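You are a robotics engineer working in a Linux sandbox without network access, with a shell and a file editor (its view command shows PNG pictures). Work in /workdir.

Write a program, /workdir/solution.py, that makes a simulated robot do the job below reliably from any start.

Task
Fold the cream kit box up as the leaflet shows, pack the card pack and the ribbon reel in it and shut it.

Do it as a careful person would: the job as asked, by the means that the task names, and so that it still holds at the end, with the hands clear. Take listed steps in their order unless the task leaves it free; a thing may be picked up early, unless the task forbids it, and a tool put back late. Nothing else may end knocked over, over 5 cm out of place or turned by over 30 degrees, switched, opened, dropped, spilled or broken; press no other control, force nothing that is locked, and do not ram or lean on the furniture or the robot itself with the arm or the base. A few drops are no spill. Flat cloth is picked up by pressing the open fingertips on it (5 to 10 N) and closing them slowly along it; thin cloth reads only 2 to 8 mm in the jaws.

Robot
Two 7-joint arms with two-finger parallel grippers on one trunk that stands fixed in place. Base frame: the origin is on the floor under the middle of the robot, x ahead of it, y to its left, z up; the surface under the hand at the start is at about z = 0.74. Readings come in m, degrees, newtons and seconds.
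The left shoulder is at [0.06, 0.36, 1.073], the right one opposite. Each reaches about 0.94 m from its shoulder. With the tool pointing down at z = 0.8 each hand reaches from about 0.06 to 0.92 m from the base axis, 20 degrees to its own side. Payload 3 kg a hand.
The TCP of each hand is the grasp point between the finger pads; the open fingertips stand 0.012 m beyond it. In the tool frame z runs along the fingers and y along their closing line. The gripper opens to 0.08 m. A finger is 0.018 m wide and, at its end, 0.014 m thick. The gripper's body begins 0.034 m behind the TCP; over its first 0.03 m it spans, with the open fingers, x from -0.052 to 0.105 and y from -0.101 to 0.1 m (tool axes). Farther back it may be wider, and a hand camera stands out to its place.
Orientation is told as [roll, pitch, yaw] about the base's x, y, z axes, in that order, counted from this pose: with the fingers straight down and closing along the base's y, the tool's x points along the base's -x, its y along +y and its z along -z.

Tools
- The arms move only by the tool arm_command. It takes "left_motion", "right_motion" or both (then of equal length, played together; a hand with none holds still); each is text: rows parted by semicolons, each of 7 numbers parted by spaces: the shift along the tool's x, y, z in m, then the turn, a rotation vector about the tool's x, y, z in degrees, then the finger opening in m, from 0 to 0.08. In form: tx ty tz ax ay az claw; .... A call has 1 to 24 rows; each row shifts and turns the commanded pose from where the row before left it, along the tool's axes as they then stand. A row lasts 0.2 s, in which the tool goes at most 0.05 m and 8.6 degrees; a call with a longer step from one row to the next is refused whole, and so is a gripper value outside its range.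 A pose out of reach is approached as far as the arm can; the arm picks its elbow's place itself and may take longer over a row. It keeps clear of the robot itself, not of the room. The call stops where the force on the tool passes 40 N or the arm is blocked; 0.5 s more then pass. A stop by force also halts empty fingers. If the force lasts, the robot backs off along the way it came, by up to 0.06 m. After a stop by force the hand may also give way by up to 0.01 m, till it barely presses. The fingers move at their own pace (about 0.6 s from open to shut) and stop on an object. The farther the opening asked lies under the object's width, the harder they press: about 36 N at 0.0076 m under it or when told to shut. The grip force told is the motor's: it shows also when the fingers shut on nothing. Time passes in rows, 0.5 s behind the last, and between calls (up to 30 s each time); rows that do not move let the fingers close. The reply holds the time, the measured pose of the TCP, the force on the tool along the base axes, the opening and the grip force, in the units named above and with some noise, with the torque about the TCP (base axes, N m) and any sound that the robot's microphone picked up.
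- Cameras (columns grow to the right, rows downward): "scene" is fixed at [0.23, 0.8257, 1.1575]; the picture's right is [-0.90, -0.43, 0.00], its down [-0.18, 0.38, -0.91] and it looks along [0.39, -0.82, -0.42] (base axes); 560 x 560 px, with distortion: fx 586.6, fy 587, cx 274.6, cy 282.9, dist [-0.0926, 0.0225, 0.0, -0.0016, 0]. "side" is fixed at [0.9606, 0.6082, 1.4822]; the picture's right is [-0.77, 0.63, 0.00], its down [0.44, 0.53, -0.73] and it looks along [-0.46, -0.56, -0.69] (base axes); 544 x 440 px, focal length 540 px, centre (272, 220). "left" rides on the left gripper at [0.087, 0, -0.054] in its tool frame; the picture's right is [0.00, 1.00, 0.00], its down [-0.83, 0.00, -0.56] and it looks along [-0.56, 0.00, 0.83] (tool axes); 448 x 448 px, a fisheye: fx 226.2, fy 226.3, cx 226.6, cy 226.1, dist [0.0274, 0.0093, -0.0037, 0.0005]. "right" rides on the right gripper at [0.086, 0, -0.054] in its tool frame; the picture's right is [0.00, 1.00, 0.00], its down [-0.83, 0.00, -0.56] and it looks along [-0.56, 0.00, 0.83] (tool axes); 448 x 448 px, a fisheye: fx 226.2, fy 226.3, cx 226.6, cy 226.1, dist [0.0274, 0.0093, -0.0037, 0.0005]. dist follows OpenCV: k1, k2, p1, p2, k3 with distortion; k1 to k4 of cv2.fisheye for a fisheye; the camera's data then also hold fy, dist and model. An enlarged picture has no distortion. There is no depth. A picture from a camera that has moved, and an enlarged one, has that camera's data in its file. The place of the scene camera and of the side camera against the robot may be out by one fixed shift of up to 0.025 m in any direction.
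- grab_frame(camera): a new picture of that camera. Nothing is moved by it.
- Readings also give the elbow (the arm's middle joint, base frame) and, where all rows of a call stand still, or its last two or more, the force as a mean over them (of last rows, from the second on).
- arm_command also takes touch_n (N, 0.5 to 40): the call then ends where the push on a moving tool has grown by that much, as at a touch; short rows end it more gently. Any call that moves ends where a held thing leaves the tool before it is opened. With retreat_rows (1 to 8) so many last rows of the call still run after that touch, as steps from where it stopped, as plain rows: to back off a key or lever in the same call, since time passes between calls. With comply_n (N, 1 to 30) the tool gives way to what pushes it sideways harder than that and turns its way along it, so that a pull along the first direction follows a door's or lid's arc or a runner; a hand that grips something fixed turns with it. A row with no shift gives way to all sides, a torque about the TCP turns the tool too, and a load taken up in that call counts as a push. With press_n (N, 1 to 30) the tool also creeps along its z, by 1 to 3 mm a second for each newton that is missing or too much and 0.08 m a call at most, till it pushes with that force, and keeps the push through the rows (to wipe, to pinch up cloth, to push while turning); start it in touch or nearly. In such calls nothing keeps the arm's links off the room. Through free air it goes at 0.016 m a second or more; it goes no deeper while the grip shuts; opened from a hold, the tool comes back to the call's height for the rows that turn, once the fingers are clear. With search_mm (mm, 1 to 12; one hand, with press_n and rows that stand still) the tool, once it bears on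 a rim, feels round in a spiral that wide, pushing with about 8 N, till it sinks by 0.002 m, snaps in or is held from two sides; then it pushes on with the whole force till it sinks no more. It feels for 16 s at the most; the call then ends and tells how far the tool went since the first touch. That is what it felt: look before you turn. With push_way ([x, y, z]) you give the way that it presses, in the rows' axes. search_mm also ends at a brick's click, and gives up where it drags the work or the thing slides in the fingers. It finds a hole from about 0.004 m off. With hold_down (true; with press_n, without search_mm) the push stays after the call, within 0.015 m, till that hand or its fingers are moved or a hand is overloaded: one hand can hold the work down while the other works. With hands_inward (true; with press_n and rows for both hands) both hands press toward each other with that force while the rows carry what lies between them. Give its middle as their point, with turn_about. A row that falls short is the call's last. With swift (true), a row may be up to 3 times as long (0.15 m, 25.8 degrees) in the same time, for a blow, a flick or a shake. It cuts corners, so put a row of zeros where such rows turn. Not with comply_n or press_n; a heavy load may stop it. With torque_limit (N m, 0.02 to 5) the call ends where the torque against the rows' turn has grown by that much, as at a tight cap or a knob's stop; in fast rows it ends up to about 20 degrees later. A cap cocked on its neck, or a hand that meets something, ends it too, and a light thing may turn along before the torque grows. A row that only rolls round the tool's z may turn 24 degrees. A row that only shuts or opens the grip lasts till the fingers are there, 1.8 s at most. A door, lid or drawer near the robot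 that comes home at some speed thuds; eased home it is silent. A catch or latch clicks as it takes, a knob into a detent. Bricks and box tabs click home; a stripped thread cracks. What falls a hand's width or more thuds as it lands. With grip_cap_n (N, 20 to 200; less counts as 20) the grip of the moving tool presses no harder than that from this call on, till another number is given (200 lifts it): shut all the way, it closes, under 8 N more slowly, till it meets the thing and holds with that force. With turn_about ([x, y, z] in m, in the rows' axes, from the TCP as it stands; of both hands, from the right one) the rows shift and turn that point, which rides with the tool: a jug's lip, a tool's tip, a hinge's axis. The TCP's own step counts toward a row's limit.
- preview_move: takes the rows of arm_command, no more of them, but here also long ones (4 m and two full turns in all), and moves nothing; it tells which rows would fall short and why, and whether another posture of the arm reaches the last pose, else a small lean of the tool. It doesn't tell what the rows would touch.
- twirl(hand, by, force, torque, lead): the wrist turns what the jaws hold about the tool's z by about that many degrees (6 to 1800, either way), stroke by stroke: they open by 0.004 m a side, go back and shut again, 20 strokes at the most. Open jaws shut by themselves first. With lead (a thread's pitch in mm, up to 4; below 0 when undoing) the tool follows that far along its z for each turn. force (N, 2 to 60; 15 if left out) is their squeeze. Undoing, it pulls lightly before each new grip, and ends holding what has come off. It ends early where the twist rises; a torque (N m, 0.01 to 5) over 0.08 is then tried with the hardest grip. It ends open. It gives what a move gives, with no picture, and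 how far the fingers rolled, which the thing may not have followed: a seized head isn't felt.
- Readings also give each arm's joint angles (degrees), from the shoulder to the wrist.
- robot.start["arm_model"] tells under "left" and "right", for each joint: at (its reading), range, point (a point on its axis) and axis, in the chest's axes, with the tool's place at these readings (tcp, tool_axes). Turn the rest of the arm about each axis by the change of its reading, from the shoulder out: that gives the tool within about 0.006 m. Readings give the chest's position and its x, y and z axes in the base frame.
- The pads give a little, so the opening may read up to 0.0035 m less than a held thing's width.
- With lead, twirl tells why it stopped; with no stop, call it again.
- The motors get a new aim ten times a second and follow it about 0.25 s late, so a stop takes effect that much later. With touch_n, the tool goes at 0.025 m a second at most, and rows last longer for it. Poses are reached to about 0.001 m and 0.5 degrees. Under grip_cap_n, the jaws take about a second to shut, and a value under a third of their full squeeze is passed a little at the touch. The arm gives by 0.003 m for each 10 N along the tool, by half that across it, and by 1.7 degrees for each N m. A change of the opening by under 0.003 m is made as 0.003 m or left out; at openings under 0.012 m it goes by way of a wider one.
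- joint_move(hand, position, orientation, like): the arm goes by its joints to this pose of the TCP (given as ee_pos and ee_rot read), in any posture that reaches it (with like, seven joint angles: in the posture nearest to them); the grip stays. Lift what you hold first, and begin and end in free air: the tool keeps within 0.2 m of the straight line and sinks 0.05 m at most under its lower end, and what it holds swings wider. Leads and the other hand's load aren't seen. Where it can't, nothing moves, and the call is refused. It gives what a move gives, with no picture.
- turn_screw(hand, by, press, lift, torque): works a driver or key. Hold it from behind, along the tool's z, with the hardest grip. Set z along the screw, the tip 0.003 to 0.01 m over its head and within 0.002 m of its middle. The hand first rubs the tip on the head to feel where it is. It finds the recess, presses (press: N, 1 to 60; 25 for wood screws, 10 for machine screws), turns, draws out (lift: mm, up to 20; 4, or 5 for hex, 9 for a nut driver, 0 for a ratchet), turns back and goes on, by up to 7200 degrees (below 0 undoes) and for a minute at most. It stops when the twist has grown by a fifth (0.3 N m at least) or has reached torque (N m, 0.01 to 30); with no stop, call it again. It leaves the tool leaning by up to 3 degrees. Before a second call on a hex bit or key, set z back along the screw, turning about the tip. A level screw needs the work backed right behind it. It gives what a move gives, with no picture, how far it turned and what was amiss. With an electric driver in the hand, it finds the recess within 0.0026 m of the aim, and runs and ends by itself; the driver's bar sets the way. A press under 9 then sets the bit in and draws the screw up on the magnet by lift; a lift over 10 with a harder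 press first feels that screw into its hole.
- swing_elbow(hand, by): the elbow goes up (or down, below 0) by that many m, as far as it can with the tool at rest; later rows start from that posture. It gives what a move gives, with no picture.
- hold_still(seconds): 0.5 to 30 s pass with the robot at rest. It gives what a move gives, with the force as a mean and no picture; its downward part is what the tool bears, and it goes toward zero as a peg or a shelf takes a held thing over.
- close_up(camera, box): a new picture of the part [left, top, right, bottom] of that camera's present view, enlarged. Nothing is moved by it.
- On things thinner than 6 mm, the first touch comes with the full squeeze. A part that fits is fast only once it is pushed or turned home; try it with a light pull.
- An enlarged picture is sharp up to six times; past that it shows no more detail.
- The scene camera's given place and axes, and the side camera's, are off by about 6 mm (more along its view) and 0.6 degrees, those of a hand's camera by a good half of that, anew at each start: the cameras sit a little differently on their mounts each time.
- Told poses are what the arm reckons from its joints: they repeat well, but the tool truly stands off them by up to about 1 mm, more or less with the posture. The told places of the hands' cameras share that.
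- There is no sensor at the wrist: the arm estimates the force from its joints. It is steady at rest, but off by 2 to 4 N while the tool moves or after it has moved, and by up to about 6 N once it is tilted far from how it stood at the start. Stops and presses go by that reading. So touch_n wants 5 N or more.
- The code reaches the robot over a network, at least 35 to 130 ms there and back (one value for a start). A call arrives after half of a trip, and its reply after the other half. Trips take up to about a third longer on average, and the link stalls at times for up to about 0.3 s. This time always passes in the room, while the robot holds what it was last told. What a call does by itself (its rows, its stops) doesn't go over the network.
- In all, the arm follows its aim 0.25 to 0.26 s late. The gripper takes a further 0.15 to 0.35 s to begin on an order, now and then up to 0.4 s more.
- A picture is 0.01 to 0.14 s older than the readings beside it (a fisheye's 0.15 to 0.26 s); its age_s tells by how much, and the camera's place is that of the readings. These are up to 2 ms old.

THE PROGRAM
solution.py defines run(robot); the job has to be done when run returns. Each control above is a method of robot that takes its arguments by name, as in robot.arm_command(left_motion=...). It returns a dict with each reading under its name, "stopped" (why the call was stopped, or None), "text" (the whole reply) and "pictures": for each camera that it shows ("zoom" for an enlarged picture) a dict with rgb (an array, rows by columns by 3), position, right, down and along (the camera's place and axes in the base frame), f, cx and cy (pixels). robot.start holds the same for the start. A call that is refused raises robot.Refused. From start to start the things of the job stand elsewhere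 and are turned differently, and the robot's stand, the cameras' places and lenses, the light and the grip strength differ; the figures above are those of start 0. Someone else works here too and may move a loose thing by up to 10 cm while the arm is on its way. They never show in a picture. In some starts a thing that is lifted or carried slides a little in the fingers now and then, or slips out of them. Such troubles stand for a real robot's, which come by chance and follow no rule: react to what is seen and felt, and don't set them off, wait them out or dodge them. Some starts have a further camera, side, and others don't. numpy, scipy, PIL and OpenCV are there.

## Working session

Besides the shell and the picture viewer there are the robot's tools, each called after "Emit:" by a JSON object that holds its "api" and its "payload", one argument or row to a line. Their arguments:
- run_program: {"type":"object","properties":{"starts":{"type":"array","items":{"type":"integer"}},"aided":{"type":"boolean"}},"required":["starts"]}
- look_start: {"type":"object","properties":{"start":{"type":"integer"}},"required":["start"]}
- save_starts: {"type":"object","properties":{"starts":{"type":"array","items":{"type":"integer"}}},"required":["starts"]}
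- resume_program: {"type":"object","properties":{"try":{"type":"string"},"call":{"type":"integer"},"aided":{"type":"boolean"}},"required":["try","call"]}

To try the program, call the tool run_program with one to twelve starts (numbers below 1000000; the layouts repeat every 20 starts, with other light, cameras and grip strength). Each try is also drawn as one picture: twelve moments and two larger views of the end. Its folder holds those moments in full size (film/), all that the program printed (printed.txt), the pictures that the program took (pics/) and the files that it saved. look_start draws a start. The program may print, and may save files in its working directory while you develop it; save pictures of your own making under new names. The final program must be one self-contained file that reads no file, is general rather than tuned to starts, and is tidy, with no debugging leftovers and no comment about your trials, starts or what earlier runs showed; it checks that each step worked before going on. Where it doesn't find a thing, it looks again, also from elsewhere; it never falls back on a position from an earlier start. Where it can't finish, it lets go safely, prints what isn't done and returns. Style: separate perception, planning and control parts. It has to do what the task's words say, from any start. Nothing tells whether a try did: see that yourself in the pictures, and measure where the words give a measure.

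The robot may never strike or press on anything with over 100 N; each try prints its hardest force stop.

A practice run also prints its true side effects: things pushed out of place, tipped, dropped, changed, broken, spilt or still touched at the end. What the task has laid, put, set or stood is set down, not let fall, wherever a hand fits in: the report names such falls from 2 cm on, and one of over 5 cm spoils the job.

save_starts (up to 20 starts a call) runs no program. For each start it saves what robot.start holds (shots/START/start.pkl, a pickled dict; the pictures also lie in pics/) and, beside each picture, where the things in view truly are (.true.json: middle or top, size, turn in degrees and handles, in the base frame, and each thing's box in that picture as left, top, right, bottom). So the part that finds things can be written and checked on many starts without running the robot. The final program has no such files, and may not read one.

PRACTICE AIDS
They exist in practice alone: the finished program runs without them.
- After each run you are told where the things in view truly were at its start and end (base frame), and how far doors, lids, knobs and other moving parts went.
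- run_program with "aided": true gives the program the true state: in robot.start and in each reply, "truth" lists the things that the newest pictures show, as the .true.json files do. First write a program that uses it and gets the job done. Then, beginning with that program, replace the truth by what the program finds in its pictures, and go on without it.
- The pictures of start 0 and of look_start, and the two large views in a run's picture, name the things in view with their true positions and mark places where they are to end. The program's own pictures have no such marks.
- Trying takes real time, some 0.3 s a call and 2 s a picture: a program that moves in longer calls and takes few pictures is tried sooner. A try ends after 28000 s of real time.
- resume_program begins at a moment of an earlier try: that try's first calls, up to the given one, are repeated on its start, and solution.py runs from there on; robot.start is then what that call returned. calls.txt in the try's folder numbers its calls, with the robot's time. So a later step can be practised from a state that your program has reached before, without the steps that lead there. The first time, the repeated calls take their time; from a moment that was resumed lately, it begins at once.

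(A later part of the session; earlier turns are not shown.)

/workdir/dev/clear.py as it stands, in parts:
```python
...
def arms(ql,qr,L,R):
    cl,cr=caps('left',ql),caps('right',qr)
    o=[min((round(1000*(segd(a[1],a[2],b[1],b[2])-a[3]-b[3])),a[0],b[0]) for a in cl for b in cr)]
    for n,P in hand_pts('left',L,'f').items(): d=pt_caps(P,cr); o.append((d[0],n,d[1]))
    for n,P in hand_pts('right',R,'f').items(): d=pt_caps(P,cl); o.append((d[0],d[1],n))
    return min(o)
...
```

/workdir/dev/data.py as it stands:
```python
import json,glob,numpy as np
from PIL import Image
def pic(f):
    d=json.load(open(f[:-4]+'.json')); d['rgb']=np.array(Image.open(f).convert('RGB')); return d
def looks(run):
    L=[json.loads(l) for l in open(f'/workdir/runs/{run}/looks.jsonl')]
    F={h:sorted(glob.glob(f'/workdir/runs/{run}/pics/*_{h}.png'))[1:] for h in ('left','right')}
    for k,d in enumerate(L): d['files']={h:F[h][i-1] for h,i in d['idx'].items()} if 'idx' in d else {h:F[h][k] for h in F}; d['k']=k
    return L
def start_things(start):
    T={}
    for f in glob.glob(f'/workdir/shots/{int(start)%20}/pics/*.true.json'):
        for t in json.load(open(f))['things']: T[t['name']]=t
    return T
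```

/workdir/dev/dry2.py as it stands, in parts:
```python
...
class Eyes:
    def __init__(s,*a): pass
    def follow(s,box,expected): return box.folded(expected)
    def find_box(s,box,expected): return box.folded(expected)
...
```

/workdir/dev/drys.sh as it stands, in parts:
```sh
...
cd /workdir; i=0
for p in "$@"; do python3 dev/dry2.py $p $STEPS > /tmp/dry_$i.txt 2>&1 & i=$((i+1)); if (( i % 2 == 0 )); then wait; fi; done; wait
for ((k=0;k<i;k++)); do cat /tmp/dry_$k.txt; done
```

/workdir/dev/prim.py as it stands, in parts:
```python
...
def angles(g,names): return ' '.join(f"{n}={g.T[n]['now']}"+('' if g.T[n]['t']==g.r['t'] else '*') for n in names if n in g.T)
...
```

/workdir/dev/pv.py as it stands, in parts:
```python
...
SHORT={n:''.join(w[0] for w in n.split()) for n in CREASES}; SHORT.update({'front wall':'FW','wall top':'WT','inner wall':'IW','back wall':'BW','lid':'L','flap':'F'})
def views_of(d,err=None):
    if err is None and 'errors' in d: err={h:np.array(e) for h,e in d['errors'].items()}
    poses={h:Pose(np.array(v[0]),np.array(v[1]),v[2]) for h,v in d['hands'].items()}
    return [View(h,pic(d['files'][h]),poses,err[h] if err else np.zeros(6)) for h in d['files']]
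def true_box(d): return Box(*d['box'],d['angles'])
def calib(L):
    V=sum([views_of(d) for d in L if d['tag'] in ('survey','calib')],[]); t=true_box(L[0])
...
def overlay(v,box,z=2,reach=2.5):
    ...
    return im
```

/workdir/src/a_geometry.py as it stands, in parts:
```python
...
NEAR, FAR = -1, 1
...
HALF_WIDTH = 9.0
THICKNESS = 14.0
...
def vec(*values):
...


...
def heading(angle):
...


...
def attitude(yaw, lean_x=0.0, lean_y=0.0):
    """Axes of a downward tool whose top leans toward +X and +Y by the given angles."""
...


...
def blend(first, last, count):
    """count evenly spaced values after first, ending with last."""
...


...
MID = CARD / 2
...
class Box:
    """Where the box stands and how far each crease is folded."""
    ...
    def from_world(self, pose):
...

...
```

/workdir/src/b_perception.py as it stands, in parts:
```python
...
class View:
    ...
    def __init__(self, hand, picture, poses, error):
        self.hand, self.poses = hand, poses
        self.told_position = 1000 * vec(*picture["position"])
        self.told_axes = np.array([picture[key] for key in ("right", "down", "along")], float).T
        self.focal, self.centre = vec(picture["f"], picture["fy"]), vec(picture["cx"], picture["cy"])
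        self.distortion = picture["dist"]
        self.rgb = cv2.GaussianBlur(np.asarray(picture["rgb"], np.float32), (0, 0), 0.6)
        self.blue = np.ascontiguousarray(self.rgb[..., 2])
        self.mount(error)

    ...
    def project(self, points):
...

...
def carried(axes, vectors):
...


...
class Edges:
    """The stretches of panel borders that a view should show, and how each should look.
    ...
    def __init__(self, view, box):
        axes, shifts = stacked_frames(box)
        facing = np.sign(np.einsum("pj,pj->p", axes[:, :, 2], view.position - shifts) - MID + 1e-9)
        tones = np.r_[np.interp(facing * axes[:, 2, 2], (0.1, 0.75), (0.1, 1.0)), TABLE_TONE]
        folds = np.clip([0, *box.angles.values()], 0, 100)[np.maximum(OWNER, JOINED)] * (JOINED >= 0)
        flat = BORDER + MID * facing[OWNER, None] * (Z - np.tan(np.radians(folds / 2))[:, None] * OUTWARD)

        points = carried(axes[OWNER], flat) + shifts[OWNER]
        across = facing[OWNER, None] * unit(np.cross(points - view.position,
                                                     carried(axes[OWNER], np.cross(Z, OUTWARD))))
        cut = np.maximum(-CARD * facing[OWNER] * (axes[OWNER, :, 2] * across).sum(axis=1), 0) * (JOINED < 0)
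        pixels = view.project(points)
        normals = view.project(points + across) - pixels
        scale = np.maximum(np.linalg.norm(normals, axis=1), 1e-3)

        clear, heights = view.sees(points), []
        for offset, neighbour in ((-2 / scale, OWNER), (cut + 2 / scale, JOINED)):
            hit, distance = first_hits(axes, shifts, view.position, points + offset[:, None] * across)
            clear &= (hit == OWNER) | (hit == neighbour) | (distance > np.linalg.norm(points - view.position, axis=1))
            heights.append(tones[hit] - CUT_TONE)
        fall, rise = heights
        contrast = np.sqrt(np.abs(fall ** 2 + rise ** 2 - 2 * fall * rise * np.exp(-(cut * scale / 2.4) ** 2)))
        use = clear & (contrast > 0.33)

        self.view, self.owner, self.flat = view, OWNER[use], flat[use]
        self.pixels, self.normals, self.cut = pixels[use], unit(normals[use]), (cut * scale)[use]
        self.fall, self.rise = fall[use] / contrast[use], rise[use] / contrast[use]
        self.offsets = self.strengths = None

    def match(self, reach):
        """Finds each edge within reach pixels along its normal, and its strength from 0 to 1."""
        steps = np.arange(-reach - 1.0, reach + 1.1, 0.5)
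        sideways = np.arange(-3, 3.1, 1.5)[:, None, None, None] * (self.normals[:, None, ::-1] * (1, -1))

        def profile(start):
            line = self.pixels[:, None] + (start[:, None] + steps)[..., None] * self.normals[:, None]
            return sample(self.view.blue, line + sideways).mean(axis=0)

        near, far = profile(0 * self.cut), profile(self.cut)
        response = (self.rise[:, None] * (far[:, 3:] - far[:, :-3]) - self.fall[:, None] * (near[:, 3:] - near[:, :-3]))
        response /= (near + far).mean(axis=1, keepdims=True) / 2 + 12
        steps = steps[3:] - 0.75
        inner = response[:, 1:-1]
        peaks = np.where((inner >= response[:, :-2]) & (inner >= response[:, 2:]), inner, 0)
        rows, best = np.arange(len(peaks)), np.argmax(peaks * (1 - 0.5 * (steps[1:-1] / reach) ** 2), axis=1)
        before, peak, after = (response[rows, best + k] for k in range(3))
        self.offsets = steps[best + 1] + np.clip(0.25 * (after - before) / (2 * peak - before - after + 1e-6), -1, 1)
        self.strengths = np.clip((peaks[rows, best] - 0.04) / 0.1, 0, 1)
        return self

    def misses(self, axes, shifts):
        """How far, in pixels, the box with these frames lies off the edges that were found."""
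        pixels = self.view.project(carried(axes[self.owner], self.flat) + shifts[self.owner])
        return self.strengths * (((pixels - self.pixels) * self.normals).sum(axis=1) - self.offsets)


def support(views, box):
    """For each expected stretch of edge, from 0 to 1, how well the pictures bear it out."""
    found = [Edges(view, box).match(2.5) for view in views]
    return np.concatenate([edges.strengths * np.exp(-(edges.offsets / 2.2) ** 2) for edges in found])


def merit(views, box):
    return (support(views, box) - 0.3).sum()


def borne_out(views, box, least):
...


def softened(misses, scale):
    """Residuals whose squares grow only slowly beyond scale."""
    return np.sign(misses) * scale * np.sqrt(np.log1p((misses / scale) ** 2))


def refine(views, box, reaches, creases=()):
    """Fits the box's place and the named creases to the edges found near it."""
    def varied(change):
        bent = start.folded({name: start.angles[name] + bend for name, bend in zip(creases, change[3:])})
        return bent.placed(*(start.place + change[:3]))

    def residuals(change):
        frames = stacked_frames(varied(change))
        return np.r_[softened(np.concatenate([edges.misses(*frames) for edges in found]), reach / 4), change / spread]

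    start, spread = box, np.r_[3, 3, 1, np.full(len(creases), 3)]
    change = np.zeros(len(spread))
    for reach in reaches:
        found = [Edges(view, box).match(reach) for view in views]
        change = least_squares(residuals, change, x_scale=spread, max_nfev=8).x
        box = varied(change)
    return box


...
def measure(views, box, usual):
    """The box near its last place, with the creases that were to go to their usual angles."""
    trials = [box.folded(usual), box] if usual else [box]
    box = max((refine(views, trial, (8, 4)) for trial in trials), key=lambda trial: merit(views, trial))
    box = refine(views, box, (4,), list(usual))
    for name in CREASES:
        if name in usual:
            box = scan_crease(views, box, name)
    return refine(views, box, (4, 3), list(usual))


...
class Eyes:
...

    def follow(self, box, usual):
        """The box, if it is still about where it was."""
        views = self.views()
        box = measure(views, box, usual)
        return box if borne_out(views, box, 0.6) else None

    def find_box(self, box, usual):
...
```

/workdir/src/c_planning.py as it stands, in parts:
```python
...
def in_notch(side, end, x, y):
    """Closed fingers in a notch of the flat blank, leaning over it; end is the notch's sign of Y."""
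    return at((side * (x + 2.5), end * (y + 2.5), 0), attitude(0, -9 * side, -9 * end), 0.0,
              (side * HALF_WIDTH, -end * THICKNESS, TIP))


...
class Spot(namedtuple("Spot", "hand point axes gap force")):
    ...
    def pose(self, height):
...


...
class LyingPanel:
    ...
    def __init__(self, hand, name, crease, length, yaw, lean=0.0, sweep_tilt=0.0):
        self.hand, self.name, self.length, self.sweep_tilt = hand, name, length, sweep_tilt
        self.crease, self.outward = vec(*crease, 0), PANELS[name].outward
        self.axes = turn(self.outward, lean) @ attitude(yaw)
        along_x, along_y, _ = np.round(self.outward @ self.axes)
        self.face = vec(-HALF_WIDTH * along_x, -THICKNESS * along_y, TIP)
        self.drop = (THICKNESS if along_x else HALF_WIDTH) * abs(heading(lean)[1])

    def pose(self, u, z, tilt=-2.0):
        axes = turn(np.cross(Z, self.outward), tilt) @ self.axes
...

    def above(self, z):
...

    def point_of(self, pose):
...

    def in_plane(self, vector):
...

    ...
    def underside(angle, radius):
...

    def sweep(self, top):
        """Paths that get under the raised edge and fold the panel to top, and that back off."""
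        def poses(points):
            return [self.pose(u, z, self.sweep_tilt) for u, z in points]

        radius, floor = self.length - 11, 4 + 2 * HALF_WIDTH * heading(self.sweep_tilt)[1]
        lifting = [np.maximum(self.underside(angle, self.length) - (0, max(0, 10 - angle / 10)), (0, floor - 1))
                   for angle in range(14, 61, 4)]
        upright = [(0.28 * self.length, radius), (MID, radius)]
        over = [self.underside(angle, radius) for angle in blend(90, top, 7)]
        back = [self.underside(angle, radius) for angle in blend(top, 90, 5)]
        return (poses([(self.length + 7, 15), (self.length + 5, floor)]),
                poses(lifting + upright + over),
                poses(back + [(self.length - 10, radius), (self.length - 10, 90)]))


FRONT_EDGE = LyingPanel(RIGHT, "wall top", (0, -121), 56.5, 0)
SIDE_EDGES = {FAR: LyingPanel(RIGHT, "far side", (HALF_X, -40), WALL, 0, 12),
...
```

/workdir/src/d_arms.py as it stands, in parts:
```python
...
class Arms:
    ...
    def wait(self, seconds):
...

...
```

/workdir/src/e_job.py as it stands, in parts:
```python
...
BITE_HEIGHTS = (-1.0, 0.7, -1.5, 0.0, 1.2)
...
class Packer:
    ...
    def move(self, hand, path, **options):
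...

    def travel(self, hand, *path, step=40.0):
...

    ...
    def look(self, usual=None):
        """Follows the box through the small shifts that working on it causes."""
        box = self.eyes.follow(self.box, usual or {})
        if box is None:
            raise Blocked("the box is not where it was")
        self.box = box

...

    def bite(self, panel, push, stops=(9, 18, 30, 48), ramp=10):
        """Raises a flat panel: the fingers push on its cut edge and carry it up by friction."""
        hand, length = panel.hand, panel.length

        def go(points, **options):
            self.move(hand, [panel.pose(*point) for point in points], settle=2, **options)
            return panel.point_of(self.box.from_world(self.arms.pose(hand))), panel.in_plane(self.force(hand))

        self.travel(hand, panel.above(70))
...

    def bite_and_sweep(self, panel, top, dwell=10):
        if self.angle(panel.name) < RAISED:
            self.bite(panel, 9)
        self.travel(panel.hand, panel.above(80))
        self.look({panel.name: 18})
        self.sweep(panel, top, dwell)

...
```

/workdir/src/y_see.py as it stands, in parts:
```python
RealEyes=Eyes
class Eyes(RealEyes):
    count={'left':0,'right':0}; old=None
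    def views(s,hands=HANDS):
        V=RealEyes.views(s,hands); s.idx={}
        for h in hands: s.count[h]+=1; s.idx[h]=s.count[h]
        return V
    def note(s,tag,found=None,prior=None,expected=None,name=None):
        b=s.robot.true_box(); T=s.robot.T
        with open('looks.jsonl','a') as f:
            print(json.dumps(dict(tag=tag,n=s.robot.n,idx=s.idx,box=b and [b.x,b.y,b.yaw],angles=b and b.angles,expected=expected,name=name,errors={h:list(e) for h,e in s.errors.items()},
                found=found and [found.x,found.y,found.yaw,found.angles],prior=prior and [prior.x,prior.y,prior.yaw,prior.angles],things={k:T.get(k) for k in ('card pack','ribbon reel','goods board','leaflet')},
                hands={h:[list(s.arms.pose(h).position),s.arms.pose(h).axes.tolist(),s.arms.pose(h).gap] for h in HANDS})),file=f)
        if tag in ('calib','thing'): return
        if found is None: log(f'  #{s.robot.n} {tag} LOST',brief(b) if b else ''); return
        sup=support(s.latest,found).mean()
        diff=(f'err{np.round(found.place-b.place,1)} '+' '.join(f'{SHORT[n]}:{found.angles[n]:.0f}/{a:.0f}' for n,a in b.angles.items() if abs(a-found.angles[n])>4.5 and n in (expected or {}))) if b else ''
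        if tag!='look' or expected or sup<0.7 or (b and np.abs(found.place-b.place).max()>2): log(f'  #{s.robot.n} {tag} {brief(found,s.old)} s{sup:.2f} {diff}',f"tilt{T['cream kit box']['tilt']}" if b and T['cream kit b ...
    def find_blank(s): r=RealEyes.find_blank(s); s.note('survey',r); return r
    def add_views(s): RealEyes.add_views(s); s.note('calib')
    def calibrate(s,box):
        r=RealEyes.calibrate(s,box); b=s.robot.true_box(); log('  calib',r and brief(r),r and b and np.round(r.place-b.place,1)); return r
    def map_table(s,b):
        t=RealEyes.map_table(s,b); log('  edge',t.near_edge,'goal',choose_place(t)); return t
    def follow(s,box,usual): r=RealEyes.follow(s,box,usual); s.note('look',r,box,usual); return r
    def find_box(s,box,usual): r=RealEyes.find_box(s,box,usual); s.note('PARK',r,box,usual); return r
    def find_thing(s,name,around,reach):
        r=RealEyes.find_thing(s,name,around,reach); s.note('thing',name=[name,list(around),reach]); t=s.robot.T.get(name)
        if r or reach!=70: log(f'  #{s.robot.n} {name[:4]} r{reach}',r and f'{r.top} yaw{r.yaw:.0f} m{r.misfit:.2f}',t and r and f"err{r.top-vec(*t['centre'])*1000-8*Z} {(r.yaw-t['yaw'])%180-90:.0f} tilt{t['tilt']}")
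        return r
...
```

```bash
cd /workdir && cat runs/063_start7/log.txt | cut -c1-170; echo; cat runs/063_start0/log.txt | cut -c1-200
```

```text
  #3 survey (583.2,138.2,-3.9)  s0.80 err[0.2 1.8 0.4]  
  calib (581.4,136.1,-4.1)  [-1.6 -0.3  0.1]
  edge 326.0 goal [485. 115.   0.]
  #17 PARK (581.4,135.6,-4.2)  s0.94 err[-1.6 -0.8  0. ]  
== #17 t=23 slide the blank within easy reach
  #37 PARK (485.8,115.3,-0.1)  s0.96 err[-1.5 -0.6  0. ]  
== #37 t=54 raise the edges of the walls
  #60 look (485.0,120.0,0.1) IW=27 s0.82 err[-1.9  0.7  0.1]  
  #65 look (485.8,119.2,-0.5)  s0.68 err[-1.  -0.1 -0.5]  
  #109 PARK (487.5,118.6,0.6) ns=17 fs=17 s0.94 err[-1.4  0.4 -0. ]  
== #109 t=167 stand the sides up
  #118 look (486.8,119.1,0.7)  s0.90 err[-2.1  0.8  0. ]  
  #126 look LOST (488.9,118.6,0.6) WT=4 IW=26 ns=16 fs=17
BLOCKED #126 the box is not where it was ['stand_sides:1373', 'look:1192']
  #137 PARK (487.1,118.6,0.7) nfe=-4 s0.95 err[-1.5 -0.1 -0. ]  
== #137 t=230 stand the sides up
  #146 look (486.4,119.5,0.8)  s0.88 err[-2.2  0.9  0.1]  
  #154 look LOST (488.6,118.7,0.7) WT=4 IW=26 ns=17 fs=17
BLOCKED #154 the box is not where it was ['stand_sides:1373', 'look:1192']
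  #164 PARK (486.9,119.3,0.7)  s0.95 err[-1.4  0.3 -0. ]  
== #164 t=292 stand the sides up
  #173 look (486.3,119.7,0.8)  s0.88 err[-2.1  0.7  0. ]  
  #197 PARK (486.2,119.6,0.7) ns=85 nfe=-8 nbe=-8 fs=86 ffe=-7 fbe=-7 s0.89 err[-1.4  0.   0.1]  
== #197 t=377 fold the front ears in
  #227 PARK (486.0,120.1,0.7) ns=79 nfe=84 fs=80 ffe=83 s0.87 err[-1.5  0.1  0.1]  
== #227 t=466 fold the back ears in
  #262 PARK (485.1,118.4,0.7) ns=87 nbe=87 fs=87 fbe=85 s0.90 err[-1.3 -0.3 -0. ]  
== #262 t=557 raise the front wall
  #271 look (485.8,118.7,0.6) fs=91 s0.76 err[-0.8 -0.3 -0.1]  
  #283 PARK (484.6,120.8,0.1) FW=48 s0.85 err[-1.3  0.4  0. ]  
== #283 t=608 roll the front wall in and lock its tabs
  #292 look (484.5,121.1,0.3)  s0.61 err[-1.5  0.6  0.3]  
   #299 ! stopped in row 5 (right hand): the held thing left the tool; the commanded pose is now the measured one
   #311 ! heard: click, click
  #324 PARK (483.3,121.2,-0.1) FW=88 WT=96 IW=96 ns=89 nfe=90 fs=89 ffe=91 s0.90 err[-1.6  0.4 -0.1] WT:96/79 
== #324 t=689 fold the lid's far wing
  #348 look (484.0,123.6,0.6) fw=18 s0.84 err[-1.1  1.4 -0.2]  
  #360 PARK (484.6,120.3,1.5) fw=88 s0.90 err[-1.7  0.6  0. ]  
== #360 t=756 fold the lid's near wing
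  #374 look (484.3,120.9,1.4)  s0.61 err[-2.   1.1  0. ]  
  #387 look (489.2,120.7,2.5) nw=15 s0.61 err[-1.8  1.1  0.1]  
  #400 PARK (489.0,121.0,2.4) nw=87 s0.89 err[-1.4  0.3 -0.1]  
== #400 t=833 crease the lid's flap
  #422 look (488.1,119.7,1.9) F=16 s0.82 err[-1.3 -0.1 -0.1]  
  #433 PARK (486.4,118.1,2.3) F=57 s0.87 err[-1.6  0.5 -0.1]  
== #433 t=888 raise the back wall
  #462 PARK (486.5,116.3,2.3) BW=42 F=51 s0.77 err[-1.6  0.5  0.1] F:51/46 
== #462 t=955 pack the card pack
  #464 card r380 [ 570.8 -139.4  764. ] yaw21 m0.02 err[-1.2 -0.4  0. ] -1 tilt0
  #467 card r130 [ 571.6 -138.8  764. ] yaw22 m0.02 err[-0.4  0.2  0. ] -0 tilt0
  #473 card r60 [509.8 120.2 824.9] yaw89 m0.13 err[ 0.8 -0.8 -0.1] -3 tilt0
  #483 PARK (486.3,116.4,2.3)  s0.82 err[-1.9  0.5  0. ]  
  #483 card r70 [507.7 121.  759. ] yaw93 m0.02 err[-2.3 -0.   0. ] -0 tilt0
== #483 t=992 pack the ribbon reel
  #485 ribb r380 [ 448.3 -181.9  764. ] yaw0 m0.03 err[-0.7 -0.9  0. ] -19 tilt0
  #487 ribb r130 [ 448.5 -182.   764. ] yaw0 m0.01 err[-0.5 -1.   0. ] -19 tilt0
  #493 ribb r60 [443.4 117.  824. ] yaw0 m0.05 err[-0.6 -1.   0. ] -21 tilt1
  #501 PARK (486.2,116.3,2.4)  s0.81 err[-1.8  0.3  0.1]  
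  #501 ribb r70 [444.  118.8 759. ] yaw0 m0.13 err[-1.  -0.2  0. ] -21 tilt0
== #501 t=1025 shut the lid
  #528 PARK (487.9,111.8,0.8) BW=88 L=93 F=85 s0.82 err[-2.2  0.5 -0.1]  
== #528 end (490.1,111.3,0.9) FW=90 WT=78 IW=101 BW=89 L=92 F=88 ns=89 nfe=90 nbe=90 nw=88 fs=89 ffe=90 fbe=90 fw=89

  #3 survey (622.6,159.2,29.5)  s0.93 err[-0.7  0.3  0.2]  
  calib (623.8,159.2,29.4)  [0.5 0.2 0. ]
  edge 377.0 goal [485.  90.   0.]
  #17 PARK (623.8,159.3,29.3)  s0.96 err[ 0.4  0.4 -0. ]  
== #17 t=23 slide the blank within easy reach
   #18 ! right hand out of reach, approached as far as the arm can: row 13 (row 13: the arm is stretched; short by 0.006 m and 4.0 degrees)
BLOCKED #18 out of reach ['slide_blank:1332']
  #24 PARK (623.9,159.3,29.4)  s0.96 err[0.6 0.4 0. ]  
== #24 t=34 slide the blank within easy reach
   #25 ! right hand out of reach, approached as far as the arm can: row 13 (row 13: the arm is stretched; short by 0.005 m and 3.0 degrees)
BLOCKED #25 out of reach ['slide_blank:1332']
  #31 PARK (623.7,159.4,29.3)  s0.97 err[ 0.4  0.5 -0. ]  
== #31 t=46 slide the blank within easy reach
   #33 ! right hand out of reach, approached as far as the arm can: row 2 (row 2: the arm is stretched; short by 0.01 m and 0.0 degrees)
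BLOCKED #33 out of reach ['slide_blank:1333']
  #41 PARK (623.9,159.4,29.4)  s0.96 err[ 0.5  0.4 -0. ]  
== #41 t=65 slide the blank within easy reach
   #42 ! right hand out of reach, approached as far as the arm can: row 13 (row 13: the arm is stretched; short by 0.006 m and 3.0 degrees)
BLOCKED #42 out of reach ['slide_blank:1332']
  #48 PARK (623.7,159.5,29.3)  s0.96 err[ 0.4  0.6 -0. ]  
== #48 t=77 slide the blank within easy reach
   #49 ! right hand out of reach, approached as far as the arm can: row 13 (row 13: the arm is stretched; short by 0.005 m and 3.0 degrees)
BLOCKED #49 out of reach ['slide_blank:1332']
  #55 PARK (623.8,159.6,29.4)  s0.96 err[ 0.4  0.6 -0. ]  
FAIL #55 Unfinished('it did not work in 5 attempts') ['carry_out:1616'] 
   (623.3,158.9,29.4)  
   [1.7, -7.0, -1.8, 144.5, -0.2, 42.5, -40.8] [35.2, 46.2, -1.3, 72.8, 1.6, 61.1, -85.9] [0.3, -0.7, -0.7] [-1.6, -0.4, -0.3]
```

```bash
cd /workdir && python3 - <<'E'
exec(open('dev/pv.py').read())
L=looks('063_start7')
ims=[]
for d in L:
    if d['n'] not in (126,292,374): continue
    V=views_of(d); t=true_box(d)
    b=refine(V,t,(5,3))
    print(d['n'],b.place-t.place,[(round(support([v],b).mean(),2),len(support([v],b))) for v in V],[np.round(refine([v],t,(6,4,3)).place-t.place,1) for v in V],[round(support([v],refine([v],t,(6,4,3))).mean(),2) for v in V])
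    ims+= [overlay(v,b,z=1.3) for v in V]
im=np.vstack([np.hstack(ims[0::2]),np.hstack(ims[1::2])])
Image.fromarray(im).save('/tmp/o.png')
E
```

```text
126 [-0.27  0.14  0.3 ] [(np.float64(0.56), 81), (np.float64(0.87), 77)] [array([-2.4,  0.7,  0. ]), array([-0. , -1. ,  0.1])] [np.float64(0.91), np.float64(0.99)]
292 [-1.56 -0.61  0.49] [(np.float64(0.49), 111), (np.float64(0.65), 144)] [array([-3.2,  1.4, -0.1]), array([-1.5, -1.6,  0.2])] [np.float64(0.7), np.float64(0.71)]
374 [-1.89  1.12  0.05] [(np.float64(0.74), 116), (np.float64(0.56), 52)] [array([-1.9,  1.4,  0.1]), array([-1.5, -0.9,  0.2])] [np.float64(0.74), np.float64(0.93)]
```

View /tmp/o.png

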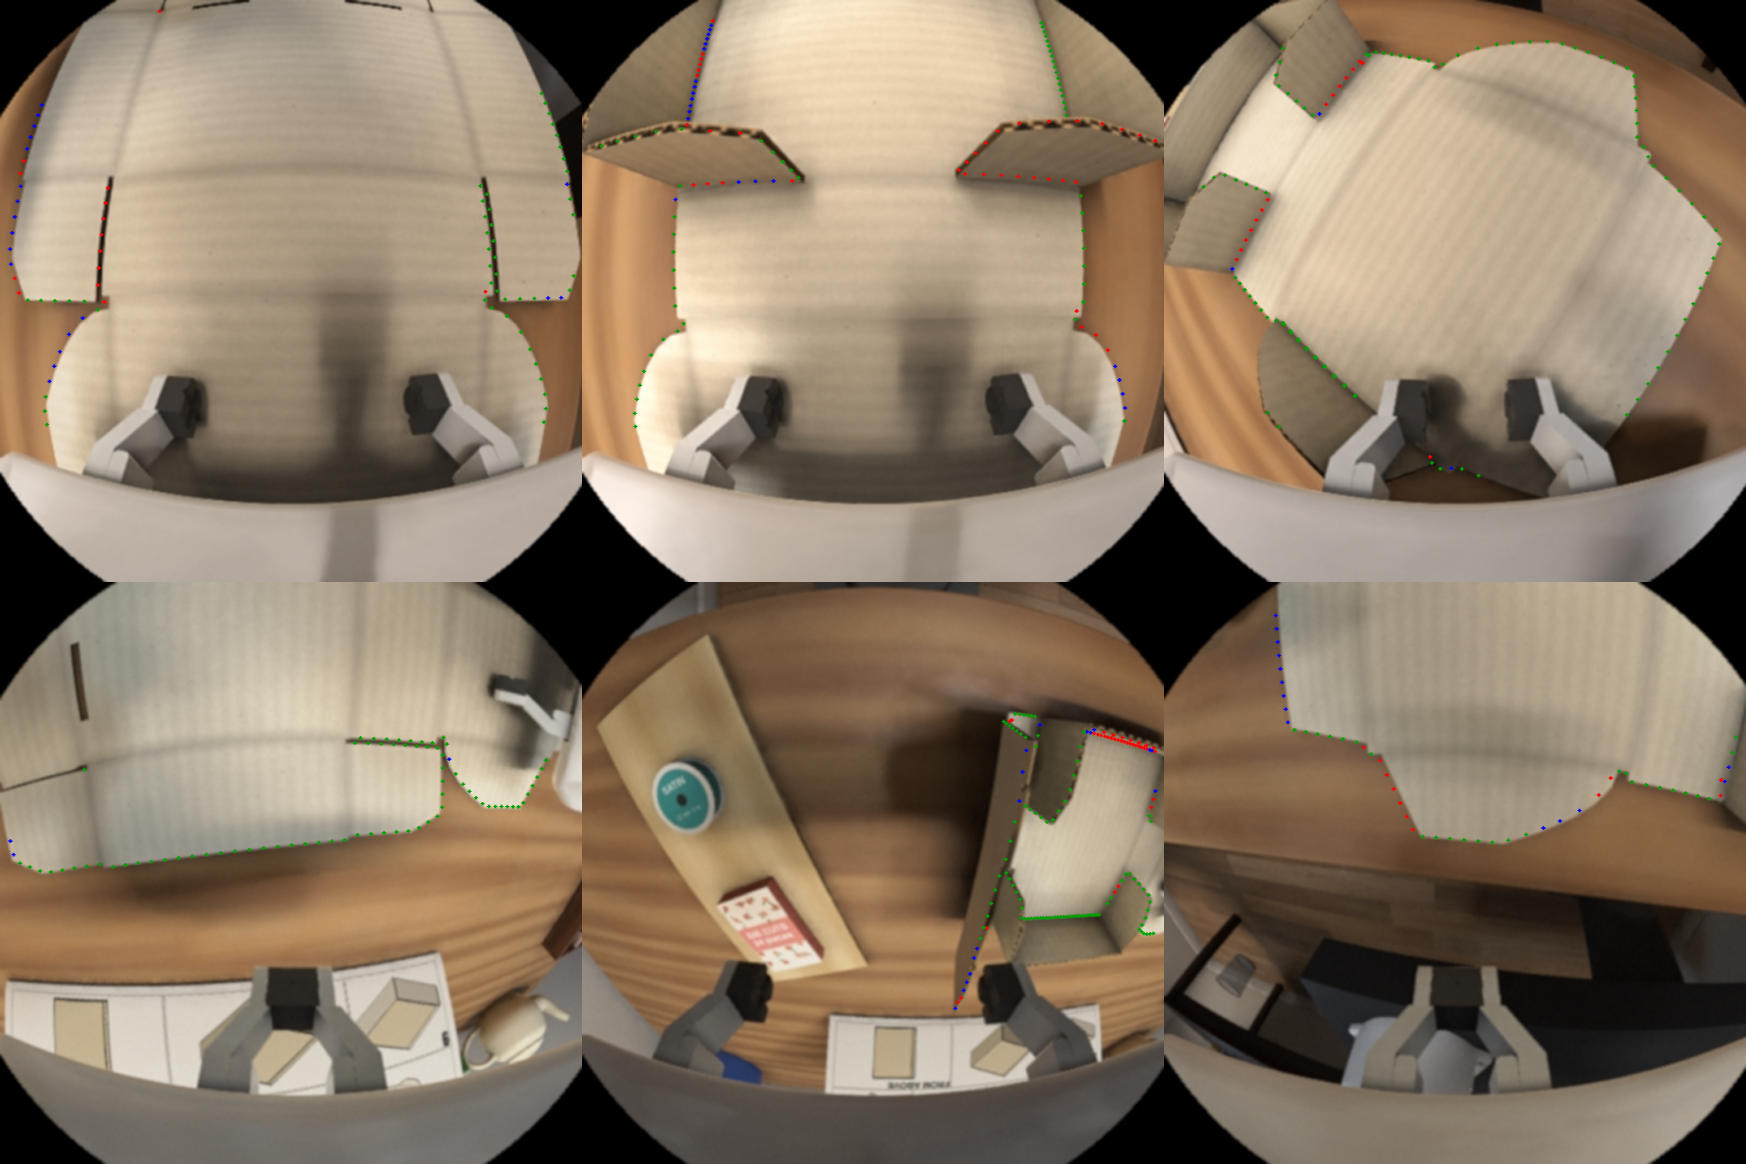

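```bash
cd /workdir && cat dev/rec.py; python3 dev/rec.py 063_start7 116 126 "left side" | cut -c1-200;  python3 dev/rec.py 063_start7 173 180 "left side" | cut -c1-200
```

```text
import sys,pickle,numpy as np
np.set_printoptions(precision=1,suppress=True,linewidth=200)
d,a,b=sys.argv[1],int(sys.argv[2]),int(sys.argv[3]); names=sys.argv[4:]
for n,name,kw,r,ang,box in pickle.load(open(f'/workdir/runs/{d}/rec.pkl','rb')):
    if a<=n<=b and 'left_ee_pos' in r and name!='grab_frame':
        o=f'#{n}'
        for h in ('left','right'):
            if h+'_motion' in kw or name!='arm_command': o+=f" {h[0].upper()}{np.array(r[h+'_ee_pos'])*1000} F{np.array(r[h+'_ft_force'])} g{r[h+'_finger_gap']*1000:.0f}"+(f" q{np.round(r[h+'_joint angles']).astype(int)}" if 'q' in names else '')
        print(o,np.round(np.array(box['centre'][:2])*1000).astype(int),int(box['yaw']),f"t{box['tilt']}" if box['tilt'] else '',' '.join(f"{ang.get(k)}" for k in names if k!='q'),r.get('heard') or '')
#116 R[326.8 147.5 833.4] F[ 0.3 -0.9 -0.4] g0 [489 118] 1  16.4 
#119 R[326.2 146.3 767.2] F[ 1.2 -0.6  1. ] g0 [489 118] 1  16.4 
#120 R[418.7 148.7 779.7] F[-0.2 -0.5  2.6] g0 [489 118] 1  16.4 
#121 R[422.7 148.5 773.9] F[-1.3 -1.3  0.8] g0 [489 118] 1  16.4 
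#122 L[485.7 281.4 757.6] F[ 2.4 -1.  25.3] g80 R[422.7 148.6 774. ] F[-1.4 -1.3  0.9] g0 [489 118] 1  16.4 
#123 R[342.9 146.7 842.2] F[ 0.9 -2.6  1.4] g0 [489 118] 1  16.4 
#124 R[642.1 138.6 834.6] F[ 0.8 -1.1  2.3] g0 [489 119] 1  16.4 
#174 R[325.5 147.9 766.3] F[ 2.2 -1.6  2.6] g0 [488 119] 1  16.9 
#175 R[418.5 149.2 782.8] F[-2.5 -1.5  4.2] g0 [488 119] 1  137.1 
#176 R[421.1 149.3 779.9] F[-4.9 -4.6 10.8] g0 [488 119] 1  141.6 
#177 L[484.3 282.3 757.7] F[ 4.3 -1.1 28. ] g80 R[422.4 149.5 778. ] F[-1.4 -2.   6.8] g0 [488 119] 1  145.3 
#178 R[342.5 148.2 842.6] F[ 1.5 -1.5  2. ] g0 [488 119] 1  86.2 
#179 R[641.  138.1 833.6] F[-0.5 -1.5  0.7] g0 [488 119] 1  86.2 
```

```bash
cd /workdir && python3 - <<'E'
s=open('src/b_perception.py').read()
s=s.replace('''        self.hand, self.poses = hand, poses
''','''        self.hand, self.poses, self.trust = hand, poses, 1.0
''')
s=s.replace('''        self.offsets = self.strengths = None
''','''        self.spread = np.hypot(0.8, 0.6 * scale[use])
        self.reach = self.offsets = self.strengths = None
''')
s=s.replace('''        steps = np.arange(-reach - 1.0, reach + 1.1, 0.5)
''','''        self.reach, steps = reach, np.arange(-reach - 1.0, reach + 1.1, 0.5)
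''')
a=s.index("    def misses("); b=s.index("def merit(")
s=s[:a]+'''    def misses(self, axes, shifts):
        """How far the box with these frames lies off the edges that were found; large misses count less."""
        pixels = self.view.project(carried(axes[self.owner], self.flat) + shifts[self.owner])
        misses = self.strengths * (((pixels - self.pixels) * self.normals).sum(axis=1) - self.offsets) / self.spread
        return self.view.trust * np.sign(misses) * self.reach / 4 * np.sqrt(np.log1p((4 * misses / self.reach) ** 2))


def support(views, box):
    """For each expected stretch of edge, from 0 to 1, how well the pictures bear it out."""
    found = [Edges(view, box).match(4) for view in views]
    return np.concatenate([edges.strengths * np.exp(-(edges.offsets / edges.spread / 2) ** 2) for edges in found])


'''+s[b:]
a=s.index("def softened("); b=s.index("def refine(")
s=s[:a]+s[b:]
s=s.replace("np.r_[softened(np.concatenate([edges.misses(*frames) for edges in found]), reach / 4), change / spread]","np.concatenate([edges.misses(*frames) for edges in found] + [change / spread])")
s=s.replace('''np.r_[softened(np.concatenate([edges.misses(*frames) for edges in found]), reach / 4),
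                     3 * values / spread]''','''np.concatenate([edges.misses(*frames) for edges in found] + [3 * values / spread])''')
s=s.replace('''    def follow(self, box, usual):
        """The box, if it is still about where it was."""
        views = self.views()
        box = measure(views, box, usual)
        return box if borne_out(views, box, 0.6) else None
''','''    def follow(self, box, usual, holder):
        """The box, if it is still about where it was. A hand that presses down carries its camera less truly."""
        views = self.views()
        for view in views:
            view.trust = 0.4 if view.hand == holder else 1.0
        box = measure(views, box, usual)
        return box if borne_out(views, box, 0.5) else None
''')
s=s.replace("return refine(views, box, (4, 3), list(usual))","return refine(views, box, (5, 4), list(usual))")
open('src/b_perception.py','w').write(s)
s=open('src/e_job.py').read()
s=s.replace("self.eyes.follow(self.box, usual or {})","self.eyes.follow(self.box, usual or {}, self.holder)")
a=s.index("    def bite(self"); b=s.index("    def bite_and_sweep")
s=s[:a]+'''    def feel(self, panel, points, **options):
        """Moves the fingers in a panel's plane; tells where they are then, and the force on them."""
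        hand = panel.hand
        self.move(hand, [panel.pose(*point) for point in points], settle=2, **options)
        return panel.point_of(self.box.from_world(self.arms.pose(hand))), panel.in_plane(self.force(hand))

    def bite(self, panel, push, stops=(9, 18, 30, 48), ramp=10):
        """Raises a flat panel: the fingers push on its cut edge and carry it up by friction."""
        hand, length = panel.hand, panel.length
        self.travel(hand, panel.above(70))
        self.look()
        self.travel(hand, panel.above(10))
        _, tare = self.feel(panel, [(length + 7, 10)])
        aim = vec(length - 3, BITE_HEIGHTS[self.attempt])
        point, force = self.feel(panel, [(length + 6, aim[1] + 0.5), aim], step=4)
        for _ in range(3):
            missing = push - (force - tare)[0]
            if missing < 2:
                break
            aim[0] -= min(0.36 * missing, 4)
            point, force = self.feel(panel, [aim])
        offset = vec(point[0] - length, aim[1])
        squeeze, angle = point[0] - aim[0], 0
        for stop in stops:
            point, force = self.feel(panel, [(*offset + panel.underside(a, length) - squeeze * heading(a) * (1, 0.8),
                                              np.interp(a, (1, 9), (-2, ramp))) for a in blend(angle, stop, 4)])
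            wanted = push * (1 - max(0, stop - 20) / 90)
            squeeze += np.clip(0.3 * (wanted - (force - tare) @ heading(stop)), -2.5, 2.5)
            angle = stop
        self.move(hand, [panel.above(point[1] + 4)], step=10)
        self.travel(hand, panel.above(80))

    def sweep(self, panel, top, dwell=10):
        """Feels for a raised panel's edge, folds the panel past its place and lets the crease set."""
        approach = panel.approach()
        self.travel(panel.hand, panel.pose(*approach[0]), step=20)
        point, _ = self.feel(panel, approach[1:], step=4)
        over, back = panel.sweep(top, point[0])
        self.move(panel.hand, over, step=10, settle=2)
        self.arms.wait(dwell)
        self.travel(panel.hand, *back, step=20)

'''+s[b:]
open('src/e_job.py','w').write(s)
s=open('src/c_planning.py').read()
a=s.index("    def sweep(self, top):"); b=s.index("FRONT_EDGE =")
s=s[:a]+'''    def approach(self):
        """Points from which the fingers come down and run into the raised edge."""
        return [(u, z, self.sweep_tilt) for u, z in ((self.length + 7, 15), (self.length + 5, self.floor),
                                                     (0.96 * self.length - 3, self.floor))]

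    def sweep(self, top, edge):
        """Paths that fold the panel to top, from the u at which its edge was felt, and that back off."""
        def poses(points):
            return [self.pose(u, z, self.sweep_tilt) for u, z in points]

        radius, shift = self.length - 11, edge - 0.97 * self.length - 0.5
        lifting = [np.maximum(self.underside(angle, self.length) + (shift, angle / 10 - 10), (0, self.floor))
                   for angle in range(18, 61, 4)]
        upright = [(0.28 * self.length, radius), (MID, radius)]
        over = [self.underside(angle, radius) for angle in blend(90, top, 7)]
        back = [self.underside(angle, radius) for angle in blend(top, 90, 5)]
        return poses(lifting + upright + over), poses(back + [(self.length - 10, radius), (self.length - 10, 90)])


'''+s[b:]
s=s.replace('''        self.drop = (THICKNESS if along_x else HALF_WIDTH) * abs(heading(lean)[1])
''','''        self.drop = (THICKNESS if along_x else HALF_WIDTH) * abs(heading(lean)[1])
        self.floor = 3 + 2 * HALF_WIDTH * heading(sweep_tilt)[1]
''')
s=s.replace("attitude(0, -9 * side, -9 * end), 0.0,","attitude(0, -18 if side == FAR else 9, -4 * end), 0.0,")
open('src/c_planning.py','w').write(s)
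s=open('src/y_see.py').read()
s=s.replace("def follow(s,box,usual): r=RealEyes.follow(s,box,usual)","def follow(s,box,usual,holder): s.holder=holder; r=RealEyes.follow(s,box,usual,holder)")
s=s.replace("count={'left':0,'right':0}; old=None","count={'left':0,'right':0}; old=None; holder=None").replace("name=name,errors","name=name,holder=s.holder,errors")
open('src/y_see.py','w').write(s)
s=open('dev/dry2.py').read()
s=s.replace("def follow(s,box,expected)","def follow(s,box,expected,holder)")
open('dev/dry2.py','w').write(s)
E
cat > dev/tr2.py <<'E'
exec(open('dev/pv.py').read())
for run in sys.argv[1:]:
    L=looks(run); err,box,V=calib(L); print(run,'calib',box.place-true_box(L[0]).place)
    out=[]
    for d in L[3:]:
        if d['tag'] not in ('look','PARK'): continue
        V=views_of(d,err); t=true_box(d)
        low=min(HANDS,key=lambda h:d['hands'][h][0][2]); 
        if d['tag']=='look':
            for v in V: v.trust=.4 if v.hand==d.get('holder',low) else 1
        b=measure(V,Box(*d['prior']),d['expected'] or {}); s=support(V,b)
        out.append(f"{d['n']}{d['tag'][0]} {np.round(b.place-t.place,1)} {s.mean():.2f}"+''.join(f" {SHORT[n]}:{b.angles[n]:.0f}/{a:.0f}" for n,a in t.angles.items() if abs(a-b.angles[n])>4.5 and n in (d['expected'] or {})))
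    print(' | '.join(out))
E
python3 dev/tr2.py 063_start7
```

```text
063_start7 calib [-1.63 -0.28  0.13]
17P [-1.6 -0.6  0. ] 0.93 | 21l [-0.5 -1.4  0.1] 0.75 | 37P [-1.6 -0.6  0. ] 0.95 | 47l [-0.9 -1.4  0.1] 0.79 | 60l [-1.3 -1.6  0.2] 0.81 IW:31/26 | 65l [-0.2 -1.4  0.1] 0.68 | 85l [-2. -2. -0.] 0.82 | 109P [-1.4  0.3 -0. ] 0.93 | 118l [-2.1 -0.4 -0. ] 0.86 | 126l [-0.1 -1.   0.2] 0.59 | 137P [-1.5 -0.2 -0. ] 0.94 | 146l [-2.2  0.6  0.1] 0.88 | 154l [ 0.4 -0.2  0.2] 0.57 | 164P [-1.4  0.3 -0. ] 0.94 | 173l [-2.   0.5  0. ] 0.89 | 181l [-0.3 -0.6  0.1] 0.77 | 197P [-1.4  0.   0.1] 0.86 | 205l [-1.5 -0.2  0. ] 0.86 | 227P [-1.5  0.2  0.1] 0.85 | 234l [-1.6  0.6 -0. ] 0.71 | 262P [-1.3 -0.3 -0. ] 0.88 | 271l [-1.  -0.7  0. ] 0.75 | 283P [-1.3  0.4  0.1] 0.83 | 292l [-1.5  0.   0.3] 0.64 | 324P [-1.6  0.4 -0.1] 0.88 WT:96/79 IW:93/100 | 336l [-0.7  1.2 -0.3] 0.86 | 348l [-1.9  1.7 -0.4] 0.86 | 360P [-1.7  0.5  0. ] 0.88 | 374l [-1.5 -0.8  0.2] 0.61 | 387l [-1.4 -0.9  0.3] 0.61 | 400P [-1.5  0.3 -0.1] 0.87 | 410l [-0.1  1.5  0.3] 0.77 | 422l [0.1 1.6 0.2] 0.75 | 433P [-1.7  0.5 -0.1] 0.84 | 442l [-1.9  0.7 -0.2] 0.77 | 462P [-1.7  0.4  0.1] 0.74 F:52/46 | 483P [-2.   0.4  0.1] 0.80 | 501P [-1.9  0.3  0.2] 0.78 | 511l [-1.9  1.4 -0.3] 0.79 | 528P [-2.2  0.5 -0.1] 0.79
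```

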